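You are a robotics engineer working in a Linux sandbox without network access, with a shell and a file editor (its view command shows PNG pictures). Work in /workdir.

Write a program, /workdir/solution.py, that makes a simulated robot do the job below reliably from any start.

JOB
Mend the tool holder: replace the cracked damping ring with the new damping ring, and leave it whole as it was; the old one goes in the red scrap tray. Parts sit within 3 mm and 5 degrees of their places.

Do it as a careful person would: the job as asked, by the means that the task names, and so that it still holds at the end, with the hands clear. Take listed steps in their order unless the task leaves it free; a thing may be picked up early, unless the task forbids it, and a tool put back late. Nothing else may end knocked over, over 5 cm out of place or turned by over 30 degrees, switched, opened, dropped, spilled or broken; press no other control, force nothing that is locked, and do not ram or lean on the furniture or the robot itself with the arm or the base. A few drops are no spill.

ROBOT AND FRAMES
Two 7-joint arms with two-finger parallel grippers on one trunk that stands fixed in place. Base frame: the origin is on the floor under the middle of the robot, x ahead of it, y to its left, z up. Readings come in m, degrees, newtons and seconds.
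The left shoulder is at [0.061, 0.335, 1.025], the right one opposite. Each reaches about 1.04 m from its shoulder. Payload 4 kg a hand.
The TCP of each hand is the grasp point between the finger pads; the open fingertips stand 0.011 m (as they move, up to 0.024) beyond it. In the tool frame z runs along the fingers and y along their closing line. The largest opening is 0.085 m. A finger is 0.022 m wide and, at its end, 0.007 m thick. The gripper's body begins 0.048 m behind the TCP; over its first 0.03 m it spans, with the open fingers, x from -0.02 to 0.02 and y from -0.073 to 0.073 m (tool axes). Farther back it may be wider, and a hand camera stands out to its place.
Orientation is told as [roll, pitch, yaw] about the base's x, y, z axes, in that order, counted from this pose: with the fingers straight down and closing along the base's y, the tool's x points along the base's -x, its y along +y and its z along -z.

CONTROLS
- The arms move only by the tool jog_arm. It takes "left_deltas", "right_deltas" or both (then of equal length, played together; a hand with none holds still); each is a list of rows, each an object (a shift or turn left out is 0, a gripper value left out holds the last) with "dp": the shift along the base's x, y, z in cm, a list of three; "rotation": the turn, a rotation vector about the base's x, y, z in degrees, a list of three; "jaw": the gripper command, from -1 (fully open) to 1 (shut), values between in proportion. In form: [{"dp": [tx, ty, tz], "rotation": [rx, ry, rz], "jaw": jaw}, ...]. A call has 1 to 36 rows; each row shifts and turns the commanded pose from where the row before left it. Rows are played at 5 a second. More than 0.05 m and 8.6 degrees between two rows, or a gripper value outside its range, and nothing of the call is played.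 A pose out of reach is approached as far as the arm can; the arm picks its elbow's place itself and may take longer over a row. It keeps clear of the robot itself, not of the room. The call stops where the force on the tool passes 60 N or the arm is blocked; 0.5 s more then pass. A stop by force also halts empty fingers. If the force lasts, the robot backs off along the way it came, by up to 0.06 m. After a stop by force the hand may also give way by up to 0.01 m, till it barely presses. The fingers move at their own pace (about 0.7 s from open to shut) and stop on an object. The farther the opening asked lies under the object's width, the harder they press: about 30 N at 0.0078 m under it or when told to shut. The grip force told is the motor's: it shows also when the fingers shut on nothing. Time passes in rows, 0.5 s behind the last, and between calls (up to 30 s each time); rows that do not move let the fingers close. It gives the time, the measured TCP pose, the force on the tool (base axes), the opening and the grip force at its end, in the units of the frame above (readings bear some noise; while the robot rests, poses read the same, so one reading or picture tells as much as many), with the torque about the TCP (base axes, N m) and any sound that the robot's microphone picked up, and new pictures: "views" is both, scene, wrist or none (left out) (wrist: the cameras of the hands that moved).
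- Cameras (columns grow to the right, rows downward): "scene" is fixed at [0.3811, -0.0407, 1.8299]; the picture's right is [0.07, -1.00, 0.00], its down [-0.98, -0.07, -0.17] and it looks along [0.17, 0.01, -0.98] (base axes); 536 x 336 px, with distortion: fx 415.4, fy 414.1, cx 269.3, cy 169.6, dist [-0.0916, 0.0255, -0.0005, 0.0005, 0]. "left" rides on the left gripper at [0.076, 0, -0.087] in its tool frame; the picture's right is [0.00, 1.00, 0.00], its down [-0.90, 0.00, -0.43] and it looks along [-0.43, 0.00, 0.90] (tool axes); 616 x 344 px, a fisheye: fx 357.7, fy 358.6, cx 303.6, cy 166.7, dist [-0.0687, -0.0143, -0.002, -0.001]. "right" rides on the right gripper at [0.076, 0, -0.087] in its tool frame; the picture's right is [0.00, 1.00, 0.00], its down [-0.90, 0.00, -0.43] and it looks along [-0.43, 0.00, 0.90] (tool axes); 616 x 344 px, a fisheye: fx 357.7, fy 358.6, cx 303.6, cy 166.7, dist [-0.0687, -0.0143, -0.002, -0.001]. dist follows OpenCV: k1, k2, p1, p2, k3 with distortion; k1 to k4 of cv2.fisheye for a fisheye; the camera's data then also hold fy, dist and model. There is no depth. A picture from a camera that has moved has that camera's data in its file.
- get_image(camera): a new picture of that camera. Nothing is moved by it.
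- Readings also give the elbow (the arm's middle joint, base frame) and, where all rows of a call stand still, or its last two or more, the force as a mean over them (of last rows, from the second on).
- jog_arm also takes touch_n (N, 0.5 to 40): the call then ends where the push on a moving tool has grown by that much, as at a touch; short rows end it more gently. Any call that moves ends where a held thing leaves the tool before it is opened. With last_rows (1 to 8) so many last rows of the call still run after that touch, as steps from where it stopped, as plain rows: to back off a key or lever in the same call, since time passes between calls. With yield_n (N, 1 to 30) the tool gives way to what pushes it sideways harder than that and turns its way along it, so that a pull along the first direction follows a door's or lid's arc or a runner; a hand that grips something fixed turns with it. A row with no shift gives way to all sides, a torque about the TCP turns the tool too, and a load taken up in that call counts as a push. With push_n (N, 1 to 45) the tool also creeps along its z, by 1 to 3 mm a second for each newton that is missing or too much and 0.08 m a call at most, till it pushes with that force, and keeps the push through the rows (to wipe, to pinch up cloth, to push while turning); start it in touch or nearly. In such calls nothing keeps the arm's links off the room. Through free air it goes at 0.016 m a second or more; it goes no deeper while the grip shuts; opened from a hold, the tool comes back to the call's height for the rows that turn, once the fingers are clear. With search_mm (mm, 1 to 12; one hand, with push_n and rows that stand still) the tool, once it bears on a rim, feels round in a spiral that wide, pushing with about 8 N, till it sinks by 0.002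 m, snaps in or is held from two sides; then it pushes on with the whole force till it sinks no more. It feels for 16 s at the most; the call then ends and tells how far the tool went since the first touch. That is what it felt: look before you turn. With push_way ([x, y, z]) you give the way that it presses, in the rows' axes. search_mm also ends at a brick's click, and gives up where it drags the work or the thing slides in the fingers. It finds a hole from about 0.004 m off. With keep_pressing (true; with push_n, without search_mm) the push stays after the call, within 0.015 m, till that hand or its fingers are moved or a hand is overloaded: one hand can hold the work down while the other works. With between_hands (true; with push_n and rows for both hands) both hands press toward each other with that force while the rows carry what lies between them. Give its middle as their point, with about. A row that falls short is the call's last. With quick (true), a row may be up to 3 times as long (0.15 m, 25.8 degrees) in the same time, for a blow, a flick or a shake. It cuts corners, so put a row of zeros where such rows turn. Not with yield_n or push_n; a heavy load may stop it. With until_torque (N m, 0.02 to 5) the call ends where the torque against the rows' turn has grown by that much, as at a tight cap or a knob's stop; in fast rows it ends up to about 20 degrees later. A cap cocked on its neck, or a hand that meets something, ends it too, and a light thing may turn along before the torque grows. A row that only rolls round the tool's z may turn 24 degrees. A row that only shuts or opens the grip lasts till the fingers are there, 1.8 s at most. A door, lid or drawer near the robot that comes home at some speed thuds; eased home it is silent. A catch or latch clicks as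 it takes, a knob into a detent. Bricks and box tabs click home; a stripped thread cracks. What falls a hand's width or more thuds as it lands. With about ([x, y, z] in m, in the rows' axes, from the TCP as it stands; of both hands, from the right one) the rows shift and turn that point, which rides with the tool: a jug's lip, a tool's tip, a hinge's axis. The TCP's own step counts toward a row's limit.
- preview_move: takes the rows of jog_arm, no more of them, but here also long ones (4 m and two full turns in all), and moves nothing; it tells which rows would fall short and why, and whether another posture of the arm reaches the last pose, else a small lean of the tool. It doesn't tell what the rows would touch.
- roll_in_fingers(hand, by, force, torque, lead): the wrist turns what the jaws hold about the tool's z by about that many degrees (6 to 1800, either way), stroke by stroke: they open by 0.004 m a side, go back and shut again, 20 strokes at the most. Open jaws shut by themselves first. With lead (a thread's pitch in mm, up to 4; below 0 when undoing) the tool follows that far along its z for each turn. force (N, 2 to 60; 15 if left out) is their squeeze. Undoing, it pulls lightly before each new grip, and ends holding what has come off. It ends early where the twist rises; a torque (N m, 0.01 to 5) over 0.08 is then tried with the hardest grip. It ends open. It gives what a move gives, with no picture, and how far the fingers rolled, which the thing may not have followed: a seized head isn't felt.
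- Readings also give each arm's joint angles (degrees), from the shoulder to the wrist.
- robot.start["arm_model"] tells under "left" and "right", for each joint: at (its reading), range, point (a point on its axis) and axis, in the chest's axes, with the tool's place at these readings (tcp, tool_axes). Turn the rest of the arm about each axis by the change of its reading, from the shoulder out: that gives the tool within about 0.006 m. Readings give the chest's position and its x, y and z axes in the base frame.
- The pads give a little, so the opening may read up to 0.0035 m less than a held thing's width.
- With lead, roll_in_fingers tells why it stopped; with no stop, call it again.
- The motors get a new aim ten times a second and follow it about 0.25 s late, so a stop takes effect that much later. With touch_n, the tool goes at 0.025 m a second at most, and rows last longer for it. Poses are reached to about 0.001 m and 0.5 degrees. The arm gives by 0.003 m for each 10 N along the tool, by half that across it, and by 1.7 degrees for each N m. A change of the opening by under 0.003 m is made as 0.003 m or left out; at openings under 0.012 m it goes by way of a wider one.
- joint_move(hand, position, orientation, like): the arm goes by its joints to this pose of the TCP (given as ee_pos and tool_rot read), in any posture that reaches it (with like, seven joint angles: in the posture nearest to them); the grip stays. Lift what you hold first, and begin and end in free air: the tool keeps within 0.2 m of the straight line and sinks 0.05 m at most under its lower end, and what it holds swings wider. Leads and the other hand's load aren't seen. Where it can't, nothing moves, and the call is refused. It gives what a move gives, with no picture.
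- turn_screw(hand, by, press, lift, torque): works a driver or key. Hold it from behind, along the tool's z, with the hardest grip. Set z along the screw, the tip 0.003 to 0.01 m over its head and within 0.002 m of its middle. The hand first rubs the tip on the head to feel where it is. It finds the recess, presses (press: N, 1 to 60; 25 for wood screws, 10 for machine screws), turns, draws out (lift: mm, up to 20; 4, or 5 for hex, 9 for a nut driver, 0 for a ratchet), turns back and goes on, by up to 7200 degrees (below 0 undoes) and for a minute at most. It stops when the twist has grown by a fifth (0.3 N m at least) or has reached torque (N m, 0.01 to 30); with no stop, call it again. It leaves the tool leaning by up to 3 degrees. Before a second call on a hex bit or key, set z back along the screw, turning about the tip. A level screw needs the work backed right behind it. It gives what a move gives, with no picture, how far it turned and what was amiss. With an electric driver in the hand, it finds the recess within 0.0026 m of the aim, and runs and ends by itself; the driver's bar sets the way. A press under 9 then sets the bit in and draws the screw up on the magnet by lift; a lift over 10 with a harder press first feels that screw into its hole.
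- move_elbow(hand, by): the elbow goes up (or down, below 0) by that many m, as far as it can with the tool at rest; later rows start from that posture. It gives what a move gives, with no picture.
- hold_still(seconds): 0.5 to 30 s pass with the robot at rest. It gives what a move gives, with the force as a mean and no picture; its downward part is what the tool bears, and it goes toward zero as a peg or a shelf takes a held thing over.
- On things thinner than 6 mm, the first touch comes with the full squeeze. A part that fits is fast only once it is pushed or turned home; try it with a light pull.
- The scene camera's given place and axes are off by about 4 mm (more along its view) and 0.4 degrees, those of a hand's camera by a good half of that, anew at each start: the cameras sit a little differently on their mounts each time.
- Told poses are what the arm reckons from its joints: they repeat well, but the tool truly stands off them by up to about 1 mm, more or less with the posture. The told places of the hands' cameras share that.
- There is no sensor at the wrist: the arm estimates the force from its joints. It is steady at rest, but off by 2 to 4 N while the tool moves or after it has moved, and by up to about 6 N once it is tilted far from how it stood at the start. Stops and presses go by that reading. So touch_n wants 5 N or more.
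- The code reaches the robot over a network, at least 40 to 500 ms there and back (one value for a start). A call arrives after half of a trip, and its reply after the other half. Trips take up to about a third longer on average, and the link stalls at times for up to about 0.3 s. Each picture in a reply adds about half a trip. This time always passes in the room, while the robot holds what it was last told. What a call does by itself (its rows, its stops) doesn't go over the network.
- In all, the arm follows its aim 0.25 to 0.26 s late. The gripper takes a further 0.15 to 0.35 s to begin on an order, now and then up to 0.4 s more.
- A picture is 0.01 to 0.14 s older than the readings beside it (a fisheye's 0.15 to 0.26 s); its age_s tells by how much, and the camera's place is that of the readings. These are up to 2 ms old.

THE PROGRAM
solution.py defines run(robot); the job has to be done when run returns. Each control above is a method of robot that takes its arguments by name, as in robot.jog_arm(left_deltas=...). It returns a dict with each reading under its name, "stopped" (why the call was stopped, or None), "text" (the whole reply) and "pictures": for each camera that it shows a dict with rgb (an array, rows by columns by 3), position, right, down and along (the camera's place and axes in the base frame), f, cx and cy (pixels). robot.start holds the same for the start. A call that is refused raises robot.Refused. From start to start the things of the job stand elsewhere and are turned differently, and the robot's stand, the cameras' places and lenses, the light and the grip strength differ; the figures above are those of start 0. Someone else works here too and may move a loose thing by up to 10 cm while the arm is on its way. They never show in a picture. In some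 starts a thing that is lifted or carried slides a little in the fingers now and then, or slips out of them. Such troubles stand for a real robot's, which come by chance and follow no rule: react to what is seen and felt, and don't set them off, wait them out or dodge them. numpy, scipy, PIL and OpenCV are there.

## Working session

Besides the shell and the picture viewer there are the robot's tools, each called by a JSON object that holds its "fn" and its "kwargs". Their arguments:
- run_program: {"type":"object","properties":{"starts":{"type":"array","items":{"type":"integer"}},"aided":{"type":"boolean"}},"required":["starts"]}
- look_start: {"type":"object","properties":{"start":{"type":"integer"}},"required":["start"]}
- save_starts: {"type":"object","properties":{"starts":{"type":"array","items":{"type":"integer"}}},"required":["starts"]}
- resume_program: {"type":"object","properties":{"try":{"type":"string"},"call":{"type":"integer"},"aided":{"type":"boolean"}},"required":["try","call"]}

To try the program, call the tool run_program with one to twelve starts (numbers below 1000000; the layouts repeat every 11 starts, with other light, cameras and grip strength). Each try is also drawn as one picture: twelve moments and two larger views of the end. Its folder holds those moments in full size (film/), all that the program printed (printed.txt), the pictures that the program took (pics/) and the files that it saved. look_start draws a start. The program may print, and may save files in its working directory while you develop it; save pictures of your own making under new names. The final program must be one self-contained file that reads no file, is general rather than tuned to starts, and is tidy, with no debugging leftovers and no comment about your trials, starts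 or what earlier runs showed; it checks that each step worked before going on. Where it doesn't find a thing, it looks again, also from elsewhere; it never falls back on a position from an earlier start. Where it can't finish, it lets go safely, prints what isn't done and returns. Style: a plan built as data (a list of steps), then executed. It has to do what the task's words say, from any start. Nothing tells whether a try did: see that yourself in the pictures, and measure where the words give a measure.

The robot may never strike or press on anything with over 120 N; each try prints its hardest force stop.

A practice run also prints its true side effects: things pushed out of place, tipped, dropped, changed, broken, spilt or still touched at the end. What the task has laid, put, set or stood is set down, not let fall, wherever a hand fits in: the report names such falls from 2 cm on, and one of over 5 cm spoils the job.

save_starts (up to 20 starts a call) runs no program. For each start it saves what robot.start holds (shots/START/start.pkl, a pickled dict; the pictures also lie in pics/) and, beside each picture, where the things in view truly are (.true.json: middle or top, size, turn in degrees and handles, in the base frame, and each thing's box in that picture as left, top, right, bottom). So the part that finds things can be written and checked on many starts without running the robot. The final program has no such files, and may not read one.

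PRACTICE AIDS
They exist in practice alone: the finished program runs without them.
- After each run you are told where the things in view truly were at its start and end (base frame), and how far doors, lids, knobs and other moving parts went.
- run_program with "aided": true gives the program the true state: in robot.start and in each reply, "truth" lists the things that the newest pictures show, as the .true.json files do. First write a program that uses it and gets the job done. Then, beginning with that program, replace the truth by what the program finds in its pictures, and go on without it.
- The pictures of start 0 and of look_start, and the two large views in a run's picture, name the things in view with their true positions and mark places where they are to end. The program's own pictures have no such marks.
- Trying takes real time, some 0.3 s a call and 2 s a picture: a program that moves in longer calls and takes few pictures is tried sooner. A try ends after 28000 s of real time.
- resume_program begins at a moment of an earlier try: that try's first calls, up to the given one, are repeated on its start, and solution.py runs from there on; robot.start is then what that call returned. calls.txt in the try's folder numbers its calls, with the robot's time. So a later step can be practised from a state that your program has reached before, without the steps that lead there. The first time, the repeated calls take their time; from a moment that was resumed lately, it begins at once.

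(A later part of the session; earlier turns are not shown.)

View /workdir/tmp/m.png

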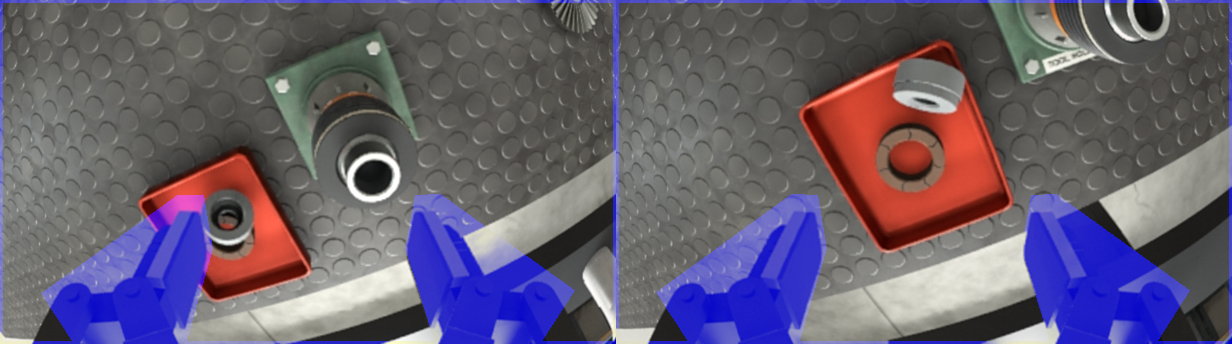

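```bash
cd /workdir && wc dev/main.py && sed -n 1,420p dev/main.py
```

```text
 1088  6398 55477 dev/main.py
"""Mend the tool holder: swap its cracked damping ring for the new one.

Cap and sleeve come off and are parked on the mat, the cracked ring goes into the
scrap tray, then new ring, sleeve and cap go back on and the cap is pressed home.
Every part is looked for before it is taken and again after it is let go, so one
that has been moved or has slipped is found and taken anew.
"""
from collections import namedtuple
from itertools import product

import cv2
import numpy as np
from scipy.spatial.transform import Rotation

MM = 0.001
UP = np.array([0.0, 0.0, 1.0])

# ---------------------------------------------------------------- the things

# A part is a tube. `bores` are its inner radii at top and bottom, `seat` is the height
# of its middle over the bench when fitted, `depth` how far the TCP stays above that
# middle in a grasp and `grip` the opening asked. `lines` are the circles that show on
# it: (radius in mm, height over the middle in mm, kind, weight).
Part = namedtuple("Part", "name radius half bores seat depth grip tint lines")
Pose = namedtuple("Pose", "centre axis")
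Patch = namedtuple("Patch", "centre sides angle area")
Reach = namedtuple("Reach", "point yaw lean")

# Tints of the log colour ratios: hue and its leeway in degrees, least and greatest strength.
ORANGE, BROWN, RED, GREEN = (52, 16, 0.45, 3), (31, 16, 0.15, 0.6), (13, 16, 0.6, 3), (150, 35, 0.11, 1)

RING_LINES = ((23.9, 6, "edge", 1), (23.9, -6, "edge", 1), (15.2, 6, "edge", 1), (15.2, -6, "edge", 1),
              (20, 6, "face", 1), (20, -6, "face", 1), (24, 0, "face", 1))
CAP_LINES = ((19.6, 10, "edge", 1.5), (20.9, -10, "edge", 1), (7.6, 8.6, "edge", 1), (7.5, 4.4, "hole", 1),
             (14.3, -10, "edge", 1), (14, 10, "face", 1), (17.5, -10, "face", 1), (20.9, -2, "face", 1))
SLEEVE_LINES = ((25.8, 17.5, "edge", 0.7), (25.8, -17.5, "edge", 0.7), (15.2, 17.5, "hole", 1.5),
                (15.2, -17.5, "hole", 1.5), (25.8, 14.6, "band", 2.5),
                (21, 17.5, "face", 1), (21, -17.5, "face", 1), (25.8, 0, "face", 1))

CAP = Part("dust cap", 0.021, 0.010, (0.008, 0.0143), 0.114, 0.016, 0.034, None, CAP_LINES)
SLEEVE = Part("locking sleeve", 0.026, 0.0175, (0.0155, 0.0155), 0.0855, 0.0175, 0.044, None, SLEEVE_LINES)
OLD_RING = Part("cracked ring", 0.024, 0.0065, (0.0155, 0.0155), 0.0615, 0.013, 0.0, BROWN, RING_LINES)
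NEW_RING = Part("new ring", 0.024, 0.0065, (0.0155, 0.0155), 0.0615, 0.0165, 0.042, ORANGE, RING_LINES)

NOSE = 0.118                                       # the spindle's top, over the bench
HOLDER = ((0.060, 0.012), (0.037, 0.022), (0.028, 0.055), (0.015, NOSE))   # (radius, height)
PLATE_SIDE = 0.09
TRAY_SIDES, TRAY_RIM, TRAY_FLOOR = np.array([0.11, 0.13]), 0.022, 0.004

PLAN = [
    ("find the holder and the tray", "survey"),
    ("measure the spindle", "measure_spindle"),
    ("take off the dust cap", "park", CAP),
    ("take off the locking sleeve", "park", SLEEVE),
    ("put the cracked ring in the scrap tray", "scrap", OLD_RING),
    ("fit the new ring", "fit", NEW_RING),
    ("fit the locking sleeve", "fit", SLEEVE),
    ("fit the dust cap", "fit", CAP),
    ("press the dust cap home", "press_home", CAP),
    ("see that the cracked ring is still in the tray", "scrap", OLD_RING),
]

TRIES = 14
FINGER_TIP = 0.0235     # beyond the TCP, with the fingers partly shut
UPPER_ARM, FOREARM, WRIST = 0.42, 0.314, 0.3095      # the last from wrist to TCP
ARM_SPAN = (0.28, 0.725)
CELL = 0.0025
GRID = np.stack(np.meshgrid(np.arange(0.0, 1.2, CELL), np.arange(-1.0, 1.0, CELL), indexing="ij"), -1)


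class Mishap(Exception):
    """A move went wrong; looking again and retrying may mend it."""


class Unfinished(Exception):
    """A step can't be done."""


# ---------------------------------------------------------------- geometry

def unit(v):
    return v / np.maximum(np.linalg.norm(v, axis=-1, keepdims=True), 1e-9)


def wrap(degrees):
    return (degrees + 180) % 360 - 180


def bearing(v):
    return np.degrees(np.arctan2(v[1], v[0]))


def tilt(axis):
    return np.degrees(np.arccos(np.clip(axis[2], -1, 1)))


def apart(a, b):
    """Distance between two points, seen from above."""
    return np.linalg.norm(np.asarray(a)[..., :2] - np.asarray(b)[..., :2], axis=-1)


def tool_axes(yaw, lean, roll=0.0):
    """The tool's x, y, z as columns. A positive lean lifts the hand's camera."""
    return Rotation.from_euler("xyz", [roll, lean, yaw], degrees=True).as_matrix() * [-1, 1, -1]


def at_height(goal, height):
    return goal._replace(point=np.array([*goal.point[:2], height]))


def stand_height(part, axis):
    """How high a part's middle is over what it rests on."""
    return part.half * abs(axis[2]) + part.radius * np.hypot(axis[0], axis[1])


def cell(points):
    index = np.round((np.asarray(points)[..., :2] - GRID[0, 0]) / CELL).astype(int)
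    return tuple(np.moveaxis(np.clip(index, 0, np.array(GRID.shape[:2]) - 1), -1, 0))


def disc(radius):
    return cv2.getStructuringElement(cv2.MORPH_ELLIPSE, (2 * round(radius / CELL) + 1,) * 2)


def beyond_rim(patch, points):
    """How far points lie outside a tray's rim; below 0 inside it."""
    cos, sin = np.cos(patch.angle), np.sin(patch.angle)
    local = (np.asarray(points)[..., :2] - patch.centre) @ np.array([[cos, -sin], [sin, cos]])
    return np.max(abs(local) - TRAY_SIDES / 2, axis=-1)


def hand_points(opening):
    """Points that fill the gripper and its camera, in the tool frame."""
    pad = opening / 2 / MM
    boxes = [((-11, 11), (pad, pad + 8), (-10, 21), 6), ((-13, 13), (pad, pad + 24), (-45, -12), 12),
             ((-22, 22), (0, 75), (-78, -46), 15), ((-52, 52), (0, 52), (-320, -82), 26),
             ((45, 92), (0, 16), (-104, -71), 12)]
    points = np.vstack([list(product(*(np.linspace(a, b, int(np.ceil((b - a) / step)) + 1) for a, b in sides)))
                        for *sides, step in boxes])
    return np.vstack([points, points * [1, -1, 1]]) * MM


# ---------------------------------------------------------------- seeing

def sample(image, pixels):
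    return cv2.remap(image, pixels[..., 0], pixels[..., 1], cv2.INTER_LINEAR, borderMode=cv2.BORDER_REPLICATE)


class Picture:
    """A camera picture as brightness and colour relative to the greys in it."""

    def __init__(self, shot, shift=0.0):
        self.eye = np.float32(np.array(shot["position"]) + shift)
        u, _, v = np.linalg.svd(np.array([shot["right"], shot["down"], shot["along"]], float))
        self.axes = np.float32(u @ v)
        self.focal, self.middle = np.float32([shot["f"], shot["fy"]]), np.float32([shot["cx"], shot["cy"]])
        self.dist, self.fisheye = np.float32(shot["dist"]), shot["model"] == "fisheye"
        logs = np.log(cv2.GaussianBlur(shot["rgb"].astype(np.float32), (0, 0), 0.6) + 12)
        colourful = np.ptp(logs, axis=2)
        logs -= np.median(logs[colourful <= max(0.3, np.percentile(colourful, 5))], axis=0)
        self.layers = np.dstack([logs.mean(2), logs[..., 0] - logs[..., 1], logs[..., 1] - logs[..., 2]])
        self.open_view = np.pad(np.ones(np.array(logs.shape[:2]) - 6, np.uint8), 3)
        self.cache = {}

    def project(self, points):
        x, y, z = np.tensordot(self.axes, np.float32(points) - self.eye, (1, -1))
        if self.fisheye:
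            r = np.hypot(x, y) + 1e-9
            angle = np.arctan2(r, z)
            gain = angle * np.polyval(np.float32([*self.dist[::-1], 1]), np.minimum(angle * angle, 1.5)) / r
            x, y = x * gain, y * gain
        else:
            k1, k2, p1, p2, k3 = self.dist
            x, y = x / z, y / z
            r2 = x * x + y * y
            gain = np.polyval(np.float32([k3, k2, k1, 1]), r2)
            x, y = x * gain + 2 * p1 * x * y + p2 * (r2 + 2 * x * x), y * gain + p1 * (r2 + 2 * y * y) + 2 * p2 * x * y
        return np.stack([x, y], -1) * self.focal + self.middle

    def shows(self, pixels):
        return sample(self.open_view, pixels) > 0

    def hide(self, corners):
        """Rules out the pixels that a convex body covers."""
        cv2.fillConvexPoly(self.open_view, cv2.convexHull(self.project(corners).astype(np.int32)), 0)

    def tinted(self, tint):
        """From 0 to 1, how well each pixel has that tint (None is grey)."""
        colour = cv2.GaussianBlur(self.layers[..., 1:], (0, 0), 0.8)
        strength = np.linalg.norm(colour, axis=2) + 1e-6
        if tint is None:
            return np.clip((0.22 - strength) / 0.1, 0, 1)
        hue, leeway, least, most = tint
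        off = abs(wrap(np.degrees(np.arctan2(colour[..., 1], colour[..., 0])) - hue))
        return np.clip((leeway - off) / 7, 0, 1) * np.clip(3 * np.minimum(strength / least, most / strength) - 2, 0, 1)

    def blurred(self, tint, sigma):
        """Brightness, two colour ratios and the tint, blurred."""
        key = (tint, max(round(sigma, 1), 0.3))
        if key not in self.cache:
            self.cache[key] = cv2.GaussianBlur(np.dstack([self.layers, self.tinted(tint)]), (0, 0), key[1])
        return self.cache[key]

    def flat(self, image, height):
        """An image of this camera, or its upper rows, laid onto GRID at that height; and the cells it covers."""
        pixels = self.project(np.dstack([GRID, np.full(GRID.shape[:2], height)]))
        steep = apart(GRID, self.eye) < 1.6 * (self.eye[2] - height)
        return sample(image, pixels), self.shows(pixels) & steep & (pixels[..., 1] < len(image))

    def patches(self, tint, height, bridge=2 * MM):
        tinted, covered = self.flat(self.tinted(tint), height)
        return find_patches(covered & (tinted > 0.5), bridge)


def find_patches(mask, bridge):
    """The rectangles round a GRID mask's blobs, short side first, the largest blob first."""
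    mask = cv2.morphologyEx(mask.astype(np.uint8), cv2.MORPH_OPEN, np.ones((2, 2), np.uint8), anchor=(0, 0))
    mask = cv2.morphologyEx(mask, cv2.MORPH_CLOSE, disc(bridge))
    patches = []
    for contour in cv2.findContours(mask, cv2.RETR_EXTERNAL, cv2.CHAIN_APPROX_SIMPLE)[0]:
        points = GRID[contour[:, 0, 1], contour[:, 0, 0]].astype(np.float32)
        centre, sides, angle = cv2.minAreaRect(points)
        angle += 90 * (sides[0] > sides[1])
        patches.append(Patch(np.array(centre), np.sort(sides), np.radians(angle), cv2.contourArea(cv2.convexHull(points))))
    return sorted(patches, key=lambda patch: -patch.area)


def outline(part, eye, centres, axes, count):
    """For many poses at once, yields each line's kind, points, the way across it and the visible length per point."""
    high = np.sum((eye - centres) * axes, 1, keepdims=True)
    out = eye - centres - high * axes
    far = np.linalg.norm(out, axis=1, keepdims=True) + 1e-9
    towards = out / far
    aside = np.cross(axes, towards)
    angles = (np.arange(count, dtype=np.float32) + 0.5) * 2 * np.pi / count
    cos, sin = np.cos(angles), np.sin(angles)
    radial = cos[:, None] * towards[:, None] + sin[:, None] * aside[:, None]
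    normal = np.cross(cos[:, None] * aside[:, None] - sin[:, None] * towards[:, None], unit(eye - centres)[:, None])
    face, bore = np.sign(high) * part.half, np.where(high > 0, *np.float32(part.bores))
    face_on = np.clip(3 * (abs(high) - part.half) / far, 0, 1)
    for radius, height, kind, weight in part.lines:
        radius, height = radius * MM, height * MM
        depth = abs(height - face)
        if radius > part.radius - 2 * MM:
            seen = far * cos > radius
        else:
            k = (face - height) / (high - height + 1e-9)
            seen = face_on * (depth < 0.025) * (np.hypot(radius * cos * (1 - k) + k * far, radius * sin * (1 - k)) < bore)
        seen = np.maximum(seen, face_on * (depth < 2 * MM))
        points = (centres + height * axes)[:, None] + radius * radial
        yield kind, points, normal * np.sign(high - height)[..., None], seen * (weight * 2 * np.pi * radius / count)
    graze, steps = np.minimum(part.radius / far, 1), count // 8
    heights = ((np.arange(steps, dtype=np.float32) + 0.5) * 2 / steps - 1) * part.half
    for side in (-1, 1):
        normal = graze * towards + side * np.sqrt(1 - graze ** 2) * aside
        points = (centres + part.radius * normal)[:, None] + heights[:, None] * axes[:, None]
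        shortening = np.linalg.norm(np.cross(axes[:, None], unit(eye - points)), axis=2, keepdims=True)
        yield "edge", points, normal[:, None] * shortening, (far > part.radius) * np.full(steps, 2 * part.half / steps)


class Matcher:
    """Finds the pose in which a part's lines lie best on one or more pictures."""

    CHANCE = {"edge": 0.6, "hole": 0.8, "band": 0.5}

    def __init__(self, part, pictures, nose=None, oddness=None, squash=None):
        self.part, self.pictures, self.nose, self.oddness, self.squash = part, pictures, nose, oddness, squash

    def behind_spindle(self, eye, points):
        ray, offset = eye - points, points - self.nose.astype(np.float32)
        nearest = -np.sum(offset[..., :2] * ray[..., :2], -1) / (np.sum(ray[..., :2] ** 2, -1) + 1e-9)
        along = np.clip(np.minimum(nearest, -offset[..., 2] / ray[..., 2]), 0, 1)
        return (offset[..., 2] < 0) & (apart(offset, -along[..., None] * ray) < 0.0135)

    def evidence(self, picture, centres, axes, scale):
        """How well one picture shows each pose, from contrasts over about `scale` metres."""
        part, eye = self.part, picture.eye
        pixel = float(np.linalg.norm(centres.mean(0) - eye) / picture.focal[0])
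        count, scale = (24 if scale > 1.5 * MM else 64), max(float(scale), 0.9 * pixel)
        image = picture.blurred(part.tint, 0.6 * scale / pixel)
        threaded = self.nose is not None and apart(centres, self.nose)[:, None] < 0.01
        edges, tinted, faces = np.zeros((3, len(centres)))
        for kind, points, across, length in outline(part, eye, centres, axes, count):
            if not length.any():
                continue
            if self.squash is not None:
                points = centres[:, None] + (points - centres[:, None]) @ self.squash
            size, pixels = np.linalg.norm(across, axis=2), picture.project(points)
            length = length * size * picture.shows(pixels) / (2 * np.pi * part.radius)
            if self.nose is not None:
                length = length * ~self.behind_spindle(eye, points)
            if kind == "face":
                tinted += np.sum(length * sample(image, pixels)[..., 3], 1)
                faces += np.sum(length, 1)
                continue
            width = scale + MM * (kind == "band")
            step = picture.project(points + across * (width / (size[..., None] + 1e-9))) - pixels
            outer, inner = sample(image, pixels + step), sample(image, pixels - step)
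            if kind == "edge":
                contrast = np.linalg.norm((outer - inner)[..., :4 if part.tint else 3], axis=2)
            elif kind == "hole":
                contrast = (outer - inner)[..., 0]
                contrast = np.where(threaded, abs(contrast), contrast)
            else:
                middle, paleness = sample(image, pixels), np.float32([1.6, 1.2, 1.2, 0])
                contrast = np.minimum((middle - outer) @ paleness, (middle - inner) @ paleness)
            edges += np.sum(length * (np.log1p(np.maximum(contrast, 0) / 0.1) - self.CHANCE[kind]), 1)
        share = np.minimum(tinted / (0.75 * faces + 1e-9), 1)
        return np.minimum(edges, edges * share) + (tinted if part.tint else 0) - (faces - tinted)

    def scores(self, centres, axes, scale):
        centres, axes = np.float32(centres), np.float32(axes)
        scores = np.mean([self.evidence(picture, centres, axes, scale) for picture in self.pictures], axis=0)
        return scores - (self.oddness(self.part, centres, axes) if self.oddness else 0)

    def refine(self, pose, spread, sway, rounds=13):
        """Score and best pose within about `spread` metres (x, y, z) and `sway` degrees of a guess."""
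        random = np.random.default_rng(0)
        first = unit(np.cross(pose.axis, [0.3, 0.7, 0.1]))
        sways = np.radians(sway) * np.array([first, np.cross(pose.axis, first)])
        mean, cover = np.zeros(5), np.eye(5)
        for turn in range(rounds):
            steps = random.multivariate_normal(mean, cover, 120 if turn else 500)
            scale = max(0.4 * MM, min(2 * MM, 0.6 * np.max(spread)) * 0.75 ** turn)
            scores = self.scores(pose.centre + steps[:, :3] * spread, unit(pose.axis + steps[:, 3:] @ sways), scale)
            best = steps[np.argsort(-scores)[:20]] - mean
            mean, cover = mean + best.mean(0), 0.25 * cover + 0.75 * best.T @ best / len(best)
        pose = Pose(pose.centre + mean[:3] * spread, unit(pose.axis + mean[3:] @ sways))
        return self.scores(pose.centre[None], pose.axis[None], 0.4 * MM)[0], pose

    def search(self, centres, axes, keep=8):
        """(score, pose) pairs refined from the most promising of many guesses, the best first."""
        scores = np.concatenate([self.scores(centres[i:i + 1000], axes[i:i + 1000], 2.5 * MM)
                                 for i in range(0, len(centres), 1000)])
        found = []
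        for _ in range(keep):
            best = np.argmax(scores)
            found.append(self.refine(Pose(centres[best], axes[best]), 3.5 * MM, 9))
            scores[(np.linalg.norm(centres - centres[best], axis=1) < 0.012) & (axes @ axes[best] > 0.85)] = -np.inf
        return sorted(found, key=lambda match: -match[0])


# ---------------------------------------------------------------- moving

class Hand:
    """One arm. Its poses are a TCP point, a yaw and a lean about the level closing line."""

    def __init__(self, robot, side):
        self.robot, self.side, self.reply = robot, side, robot.start
        self.sign = 1 if side == "left" else -1
        self.shoulder = np.array([0.061, 0.335 * self.sign, 1.025])
        self.camera_error = np.zeros(3)

    def reading(self, name):
        return self.reply[f"{self.side}_{name}"]

    @property
    def point(self):
        return np.array(self.reading("ee_pos"))

    @property
    def yaw(self):
        return self.reading("tool_rot")[2]

    @property
    def pose(self):
        return Reach(self.point, self.yaw, self.reading("tool_rot")[1])

    @property
    def axes(self):
        return tool_axes(*self.reading("tool_rot")[::-1])

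    @property
    def grips_something(self):
        return self.reading("gripper_force") > 0.5 and self.reading("gripper_width") > 0.012

    def easy_yaw(self, point):
        """The yaw that leaves the last joint in the middle of its range."""
        return bearing(np.asarray(point) - self.shoulder) + 180

    def unwound(self, point, yaw):
        return self.easy_yaw(point) + wrap(yaw - self.easy_yaw(point))

    def play(self, rows, **options):
        """Plays rows and tells why they were stopped, or ''."""
        for first in range(0, len(rows), 36):
            self.reply = self.robot.jog_arm(**{f"{self.side}_deltas": rows[first:first + 36]}, **options)
            if "out of reach" in self.reply["text"]:
                raise Mishap("a pose is out of reach")
            if self.reply["stopped"]:
                return self.reply["stopped"]
        return ""

    def rows(self, goals, pace, turn=8):
        """Rows that lead from the present pose through some goals, in steps of `pace` metres and `turn` degrees."""
        roll, lean, yaw = self.reading("tool_rot")
        point, begin, rows = self.point, np.array([roll, lean, self.unwound(self.point, yaw)]), []
        for goal in goals:
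            end = np.array([0, goal.lean, self.unwound(goal.point, goal.yaw)])
            count = int(np.ceil(max(np.linalg.norm(goal.point - point) / pace, np.sum(abs(end - begin)) / turn, 1)))
            turns = Rotation.from_euler("xyz", np.linspace(begin, end, count + 1), degrees=True)
            rows += [{"dp": (100 * (goal.point - point) / count).tolist(), "rotation": step.tolist()}
                     for step in (turns[1:] * turns[:-1].inv()).as_rotvec(degrees=True)]
            point, begin = goal.point, end
        return rows

    def can_follow(self, goals):
        rows = self.rows(goals, 0.08, 20)[:36]
        return "every row is in reach" in self.robot.preview_move(**{f"{self.side}_deltas": rows})["text"]

    def drawn_in(self, pose, by):
        return pose._replace(point=pose.point + by * unit((self.shoulder - pose.point) * (1 - UP)))

    def move(self, goal, pace=0.03):
        """Goes to a pose through free air and corrects what it misses by; the slower, the more exactly."""
        for _ in range(3):
            stop = self.play(self.rows([goal], pace) + [{}])
            if stop or np.linalg.norm(self.point - goal.point) < 0.12 * pace:
                return stop
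        return ""
```

```bash
cd /workdir && sed -n 420,790p dev/main.py
```

```text
        return ""

    def move_vertically(self, height, pace, **options):
        count = int(np.ceil(abs(height - self.point[2]) / pace)) or 1
        return self.play([{"dp": [0, 0, 100 * (height - self.point[2]) / count]}] * count, **options)

    def set_opening(self, opening):
        self.play([{"jaw": float(np.clip(1 - 2 * opening / 0.085, -1, 1))}])

    def push_down(self, force, **options):
        return self.play([{}] * 10, push_n=force, **options)

    def look(self):
        self.play([{}] * 2, views="wrist")
        picture = Picture(self.reply["pictures"][self.side], self.axes @ self.camera_error)
        pad = self.reading("gripper_width") / 2
        finger = [(x, y, z) for x in (-0.012, 0.012) for y, z in ((pad, 0.018), (pad + 0.01, 0.018), (pad, -0.05), (0.075, -0.04))]
        for side in (-1, 1) * (not self.grips_something):
            picture.hide(self.point + np.array(finger) * [1, side, 1] @ self.axes.T)
        return picture

    def reaches(self, goal):
        """Whether a pose is within the arm's span and the ranges of its wrist, with the elbow up."""
        pointing = tool_axes(goal.yaw, goal.lean)[:, 2]
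        arm = goal.point - WRIST * pointing - self.shoulder
        span = np.linalg.norm(arm)
        if not ARM_SPAN[0] < span < ARM_SPAN[1] or abs(wrap(goal.yaw - self.easy_yaw(goal.point))) > 136:
            return False
        droop = np.arccos((span ** 2 + FOREARM ** 2 - UPPER_ARM ** 2) / (2 * span * FOREARM))
        forearm = np.cos(droop) * unit(arm) - np.sin(droop) * unit(UP - arm * arm[2] / span ** 2)
        return np.degrees(np.arccos(forearm @ pointing)) < 112

    def stand_aside(self, x=0.30, y=0.55):
        """Goes up beside the work, elbow up and last joint in the middle of its range."""
        point = [x, y * self.sign, 1.22]
        yaw = self.easy_yaw(point)
        posture = [-self.sign * wrap(yaw - 180), 20, 0, 75, 0, 85, 0]
        try:
            self.reply = self.robot.joint_move(hand=self.side, position=point, like=posture,
                                               orientation=[0, 0, float(wrap(yaw))])
        except self.robot.Refused:
            self.move(Reach(np.array(point), yaw, 0))


# ---------------------------------------------------------------- the job

class Job:
    SURE = {CAP: 1.0, SLEEVE: 0.8, OLD_RING: 1.5, NEW_RING: 1.5}    # least score of a true match

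    def __init__(self, robot):
        self.robot = robot
        self.hands = [Hand(robot, side) for side in ("left", "right")]
        self.hand = self.hands[0]
        self.bench = self.spindle = self.tray = self.first_scene = None
        self.seen, self.clutter = np.zeros((2, *GRID.shape[:2]), bool)
        self.work_yaw = self.pressed_height = None
        self.poses = {}         # where each part was last seen
        self.held = None        # the part in the fingers
        self.in_hand = None     # its pose in the tool frame
        self.doubtful = set()   # parts that may have tumbled since
        self.failed = []        # poses of the hand that came to nothing

    # -- what lies where

    def on_spindle(self, height):
        return np.array([*self.spindle, self.bench + height])

    def threaded(self, pose):
        return apart(pose.centre, self.spindle) < 0.02 and pose.centre[2] > self.bench + 0.05

    def seated(self, part, pose):
        return (apart(pose.centre, self.spindle) < 2.5 * MM and tilt(pose.axis) < 6
                and pose.centre[2] < self.bench + part.seat + (4 if part is CAP else 2) * MM)

    def floor(self, points):
        return self.bench + TRAY_FLOOR * (beyond_rim(self.tray, points) < 0)

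    def heights(self, without):
        """How high things stand on each cell of GRID."""
        rim = beyond_rim(self.tray, GRID)
        heights = np.where(rim < 0, np.where(rim > -4 * MM, TRAY_RIM, TRAY_FLOOR), 0.04 * self.clutter)
        columns = [(self.spindle, radius, top) for radius, top in HOLDER]
        for part, pose in self.poses.items():
            if part is not without:
                radius = part.radius + part.half * np.hypot(*pose.axis[:2]) / 2
                columns.append((pose.centre, radius, pose.centre[2] + stand_height(part, pose.axis) - self.bench))
        for centre, radius, top in columns:
            heights = np.maximum(heights, top * (apart(GRID, centre) < radius))
        return (heights + self.bench).astype(np.float32)

    def scene(self):
        return Picture(self.robot.get_image(camera="scene")["pictures"]["scene"])

    def overviews(self):
        yield self.scene()
        yield self.scene()
        for hand, y in product(self.hands, (0.4, 0.2, 0.0)):
            hand.stand_aside(0.45, y)
            yield hand.look()
            hand.stand_aside()

    def read_bench(self, picture):
        """Finds tray and holder in an overview; the tray's apparent size gives the bench's height."""
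        guess = picture.eye[2] - (0.4 if picture.fisheye else 0.9)
        for patch in picture.patches(RED, guess):
            size = np.sqrt(patch.area / TRAY_SIDES.prod())
            if not (0.7 < size < 1.4 and np.allclose(patch.sides / size, TRAY_SIDES, rtol=0.1)):
                continue
            self.bench = picture.eye[2] - (picture.eye[2] - guess) / size - TRAY_RIM
            plates = [plate for plate in picture.patches(GREEN, self.bench + 0.008, bridge=0.02)
                      if np.allclose(plate.sides, PLATE_SIDE, rtol=0.2)]
            if plates and self.note_tray(picture):
                self.spindle = min(plates, key=lambda plate: apart(plate.centre, self.tray.centre)).centre
                return True
        return False

    def note_tray(self, picture):
        for patch in picture.patches(RED, self.bench + 0.8 * TRAY_RIM):
            if np.allclose(patch.sides, TRAY_SIDES, atol=0.012):
                self.tray = patch
                return True
        return False

    def note_new_ring(self, picture):
        """Keeps track of the new ring while it lies on the bench."""
        rings = [patch for patch in picture.patches(ORANGE, self.bench + 2 * NEW_RING.half)
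                 if patch.sides[0] > 0.038 and patch.sides[1] < 0.062 and apart(patch.centre, self.spindle) < 0.24]
        if rings:
            centre = min(rings, key=lambda ring: apart(ring.centre, self.spindle)).centre
            self.poses[NEW_RING] = Pose(np.array([*centre, self.bench + NEW_RING.half]), UP)

    def map_clutter(self, picture):
        """Marks what isn't bare mat, holder, tray or new ring, on the cells that no picture has shown yet."""
        image = picture.layers[:len(picture.layers) // 2] if picture.fisheye else picture.layers
        flat, fresh = picture.flat(image, self.bench)
        levels = np.clip(128 + 100 * flat, 0, 255).astype(np.uint8)
        odd = np.any(cv2.GaussianBlur(cv2.absdiff(levels, cv2.medianBlur(levels, 91)), (0, 0), 2) > [19, 9, 9], axis=2)
        odd &= apart(GRID, self.spindle) > 0.08
        if NEW_RING in self.poses:
            odd &= apart(GRID, self.poses[NEW_RING].centre) > 0.042
        for height in np.linspace(0, NOSE, 12):
            sight = GRID + (picture.eye[:2] - GRID) * height / (picture.eye[2] - self.bench)
            fresh &= apart(sight, self.spindle) > 0.04
            if height < TRAY_RIM:
                odd &= beyond_rim(self.tray, sight) > 0.02
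        odd = cv2.morphologyEx((odd & fresh).astype(np.uint8), cv2.MORPH_OPEN, disc(5 * MM))
        self.clutter |= ~self.seen & (cv2.morphologyEx(odd, cv2.MORPH_CLOSE, disc(0.025)) > 0)
        self.seen |= fresh

    def guesses(self, part, around, reach, step, lifts):
        """Poses to search, on the spindle and on the bench round a point, with axes `step` degrees apart."""
        axes = []
        for angle in range(0, 91 if part.tint else 181, step):
            count = max(1, round(360 / step * np.sin(np.radians(angle))))
            axes += [Rotation.from_euler("yz", [angle, 360 * i / count], degrees=True).apply(UP) for i in range(count)]
        spots = around[:2] + np.array(list(product(np.arange(-reach, reach, 4 * MM), repeat=2)))
        spots = spots[apart(spots, around) < reach]
        off = apart(spots, self.spindle)
        under = np.max([self.floor(spots)] + [self.bench + top * (off < radius) for radius, top in HOLDER], axis=0)
        hung = [self.on_spindle(height) for height in np.arange(part.seat, NOSE + 0.025, 3 * MM)]
        centres = [np.vstack([np.c_[spots, under + lift + stand_height(part, axis)] for lift in lifts] + hung) for axis in axes]
        return np.vstack(centres), np.repeat(axes, len(centres[0]), axis=0)

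    def oddness(self, part, centres, axes):
        """A penalty for poses in which a part wouldn't rest by itself, or would lie in another thing."""
        hovering = centres[:, 2] - self.floor(centres) - stand_height(part, axes.T)
        askew = apart(axes, UP) / 0.2
        lying = abs(hovering) / 0.012 + np.minimum(askew, abs(axes[:, 2]) / 0.2)
        threaded = apart(centres, self.spindle) / 0.008 + askew
        odd = np.minimum(np.minimum(lying, threaded), 1)
        for other, pose in self.poses.items():
            if other is not part:
                odd += 2 * (np.linalg.norm(centres - pose.centre, axis=1) < 0.012)
        return 0.3 * self.SURE[part] * odd + 100 * np.maximum(-hovering - 3 * MM, 0)

    def matcher(self, part, *pictures):
        return Matcher(part, pictures, self.on_spindle(NOSE), self.oddness)

    def accept(self, matcher, score, pose):
        """A match sharpened by what the part must be resting on, or None if it is too weak."""
        part = matcher.part
        if score < self.SURE[part] * (1.4 if self.clutter[cell(pose.centre)] else 1):
            return None
        if part.tint and pose.axis[2] < 0:
            pose = Pose(pose.centre, -pose.axis)
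        if self.threaded(pose):
            if apart(pose.centre, self.spindle) < 5 * MM and (tilt(pose.axis) < 5 or pose.centre[2] < self.bench + 0.092):
                return matcher.refine(Pose(np.array([*self.spindle, pose.centre[2]]), UP), UP * 3 * MM, 0)[1]
            return pose
        rest = self.floor(pose.centre) + part.half
        if abs(pose.axis[2]) > np.cos(np.radians(7)) and pose.centre[2] < rest + 3 * MM:
            level = Pose(np.array([*pose.centre[:2], rest]), UP * np.sign(pose.axis[2]))
            return matcher.refine(level, (1 - UP) * 2.5 * MM, 0)[1]
        return pose

    def recognise(self, part, picture):
        """A part's pose if the picture shows it about where it was last seen, else None."""
        matcher = self.matcher(part, picture)
        return self.accept(matcher, *matcher.refine(self.poses[part], 3 * MM, 3))

    def inspect(self, part, point):
        """The pose of a part near a point, however it lies, from two views; or None."""
        first = self.view(point, bearing(self.spindle - point[:2]) if apart(point, self.spindle) > 0.03 else self.work_yaw)
        second = self.view(point, self.hand.yaw - np.copysign(90, wrap(self.hand.yaw - self.work_yaw)))
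        matcher = self.matcher(part, first, second)
        return self.accept(matcher, *matcher.search(*self.guesses(part, point, 0.024, 18, (0, 0.008)))[0])

    def look_for(self, part, point, yaw):
        picture = self.view(point, yaw)
        if part in self.poses and part not in self.doubtful:
            pose = self.recognise(part, picture)
            if pose and tilt(pose.axis) < 1:
                return pose
        tried = []
        for score, rough in self.matcher(part, picture).search(*self.guesses(part, point, 0.1, 45, (0,))):
            if score > 0.55 * self.SURE[part] and len(tried) < 2 and np.all(apart(tried or [[9, 9]], rough.centre) > 0.02):
                tried.append(rough.centre[:2])
                pose = self.inspect(part, rough.centre)
                if pose:
                    return pose
        return None

    def changes(self, part):
        """Where the bench differs from its first picture, the likeliest place for that part first."""
        self.withdraw()
        self.hand.stand_aside()
        (before, covered), (now, _) = (picture.flat(picture.blurred(None, 1.2)[..., :3], self.bench + 0.01)
                                       for picture in (self.first_scene, self.scene()))
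        others = [pose.centre for other, pose in self.poses.items() if other is not part] + [self.spindle]
        spots = [patch.centre for patch in find_patches(covered & (np.linalg.norm(now - before, axis=2) > 0.2), 8 * MM)
                 if 0.012 < patch.sides[1] < 0.12 and apart(patch.centre, self.spindle) < 0.55
                 and min(apart(patch.centre, other) for other in others) > 0.025]
        last = self.poses[part].centre if part in self.poses else self.spindle
        return sorted(spots, key=lambda spot: apart(spot, last))[:5]

    def places_to_look(self, part):
        """Yields (point, yaw of the hand): its last place, changes on the bench, all round the holder."""
        if part in self.poses:
            yield self.poses[part].centre, self.work_yaw
        for spot in self.changes(part):
            yield spot, bearing(self.spindle - spot)
        for twist in (0, 120, -120):
            yield self.spindle, self.work_yaw + twist
        yield self.tray.centre, self.work_yaw
        for angle in np.arange(6) * np.pi / 3:
            yield self.spindle + 0.16 * np.array([np.cos(angle), np.sin(angle)]), self.work_yaw

    def locate(self, part):
        for point, yaw in self.places_to_look(part):
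            try:
                pose = self.look_for(part, point, yaw)
            except Mishap:
                continue
            if pose:
                self.poses[part] = pose
                self.doubtful.discard(part)
                self.clutter &= apart(GRID, pose.centre) > part.radius
                return pose
        raise Unfinished(f"the {part.name} is nowhere to be seen")

    def locate_tray(self):
        """Looks at the tray from in front of it, where nothing in the hand hides it."""
        for twist in (0, 60, -60):
            yaw = self.work_yaw + twist
            if self.note_tray(self.view(self.tray.centre - 0.035 * tool_axes(yaw, 0)[:2, 0], yaw)):
                return
        self.withdraw()
        self.move_safely(Reach(self.on_spindle(0.2) + [-0.2, 0.3 * self.hand.sign, 0], self.work_yaw, 0))
        if not self.note_tray(self.scene()):
            raise Mishap("the tray is out of sight")

    # -- ways and grasps

    def clear_height(self):
        """The TCP's height at which fingers and load pass over the holder."""
        below = FINGER_TIP
        if self.held:
            centre, axis = (self.hand.axes @ vector for vector in self.in_hand)
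            below = max(below, stand_height(self.held, axis) - centre[2])
        tops = [pose.centre[2] + stand_height(part, pose.axis) for part, pose in self.poses.items()]
        return max([self.bench + NOSE, *tops]) + (0.02 if self.held else 0.01) + below

    def choose(self, options, opening, without=None):
        """Of (cost, Reach) pairs, the cheapest that the arm reaches and that keeps clear of other things."""
        heights, points = self.heights(without), hand_points(opening)
        near, wide = cv2.dilate(heights, disc(2 * MM)), cv2.dilate(heights, disc(12 * MM))
        lowest, best = np.inf, None
        for cost, goal in sorted(options, key=lambda option: option[0]):
            above = at_height(goal, max(goal.point[2], self.clear_height()))
            if cost >= lowest or not (self.hand.reaches(goal) and self.hand.reaches(above)):
                continue
            cloud = goal.point + points @ tool_axes(goal.yaw, goal.lean).T
            hits, grazes = (np.sum(cloud[:, 2] < tops[cell(cloud)]) for tops in (near, wide))
            cost += 150 * np.sqrt(hits) + 15 * np.sqrt(grazes)
            cost += sum(120 for other in self.failed if apart(other.point, goal.point) < 0.015
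                        and abs(wrap(other.yaw - goal.yaw)) < 25 and abs(other.lean - goal.lean) < 12)
            if cost < lowest:
                lowest, best = cost, goal
        if best is None:
            raise Mishap("no pose is within reach")
        return best

    def check_stop(self, stop):
        """Raises if a move was stopped for anything but the load sliding in the fingers."""
        if self.held and (stop or not self.hand.grips_something):
            self.hand.play([{}] * 4)
            if not self.hand.grips_something:
                part, self.held = self.held, None
                fell = self.hand.point + self.hand.axes @ self.in_hand.centre
                under = self.bench + NOSE if apart(fell, self.spindle) < 0.03 else self.floor(fell)
                self.poses[part] = Pose(np.array([*fell[:2], under + part.half]), UP)
                self.doubtful.add(part)
                raise Mishap(f"the {part.name} slipped out")
        if stop and "left the tool" not in stop:
            raise Mishap("the hand met something")

    def move_safely(self, goal, pace=0.03):
        for _ in range(4):
            stop = self.hand.move(goal, pace)
            self.check_stop(stop)
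            if not stop:
                return

    def rise(self, height=None, pace=0.015):
        for _ in range(4):
            goal = self.clear_height() if height is None else height
            if self.hand.point[2] < goal - 2 * MM:
                self.check_stop(self.hand.move_vertically(goal, pace))

    def travel(self, goal):
        """Goes up, across and down to a pose; nearer the shoulder where the wrist needs that to turn."""
        self.rise()
        hand, above = self.hand, at_height(goal, max(self.clear_height(), goal.point[2]))
        for by in np.arange(0, 0.21, 0.04):
            way = [hand.drawn_in(hand.pose, by), hand.drawn_in(above, by)] * bool(by) + [above]
            if hand.can_follow(way + [goal]):
                break
        else:
            self.failed.append(goal)
            raise Mishap("a pose is out of reach")
        for pose in way:
            self.move_safely(pose)
        if goal.point[2] < above.point[2]:
            self.move_safely(goal, 0.02)

    def withdraw(self):
        """Goes up and a little toward the shoulder."""
        self.rise()
        point = at_height(self.hand.drawn_in(self.hand.pose, 0.08), self.bench + 0.22).point
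        self.travel(self.choose([(lean, Reach(point, self.hand.easy_yaw(point), lean)) for lean in range(0, 61, 10)], 0.085))

    def view(self, point, yaw, height=NOSE + 0.04):
        """A picture from straight above a point."""
        self.rise()
        if not self.held and self.hand.reading("gripper_width") < 0.06:
            self.hand.set_opening(0.075)
        heights = [self.clear_height()] * bool(self.held) or [self.bench + height, self.bench + height + 0.04]
        self.travel(self.choose([(abs(turn) + 3 * lean + 1000 * z, Reach(np.array([*point[:2], z]), yaw + turn, lean))
                                 for turn, lean, z in product(range(-180, 180, 15), range(0, 51, 10), heights)], 0.075))
        return self.hand.look()

    def grasp(self, part, pose, yaw, lean, flat_lean):
        """The Reach that takes a part; `flat_lean` is the hand's lean while the part lies flat on the mat."""
        axes = tool_axes(yaw, lean)
        if abs(lean) < 5 and tilt(pose.axis) < 8:
            point = pose.centre + part.depth * UP
        else:
            point = pose.centre - axes @ [5 * MM * np.clip(flat_lean / 25, -1, 1), 0, 0.016]
        lowest = self.floor(pose.centre) + 0.5 * MM - 0.0225 * axes[2, 2] + 0.011 * abs(axes[2, 0])
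        return Reach(np.array([*point[:2], max(point[2], lowest)]), yaw, lean)
```

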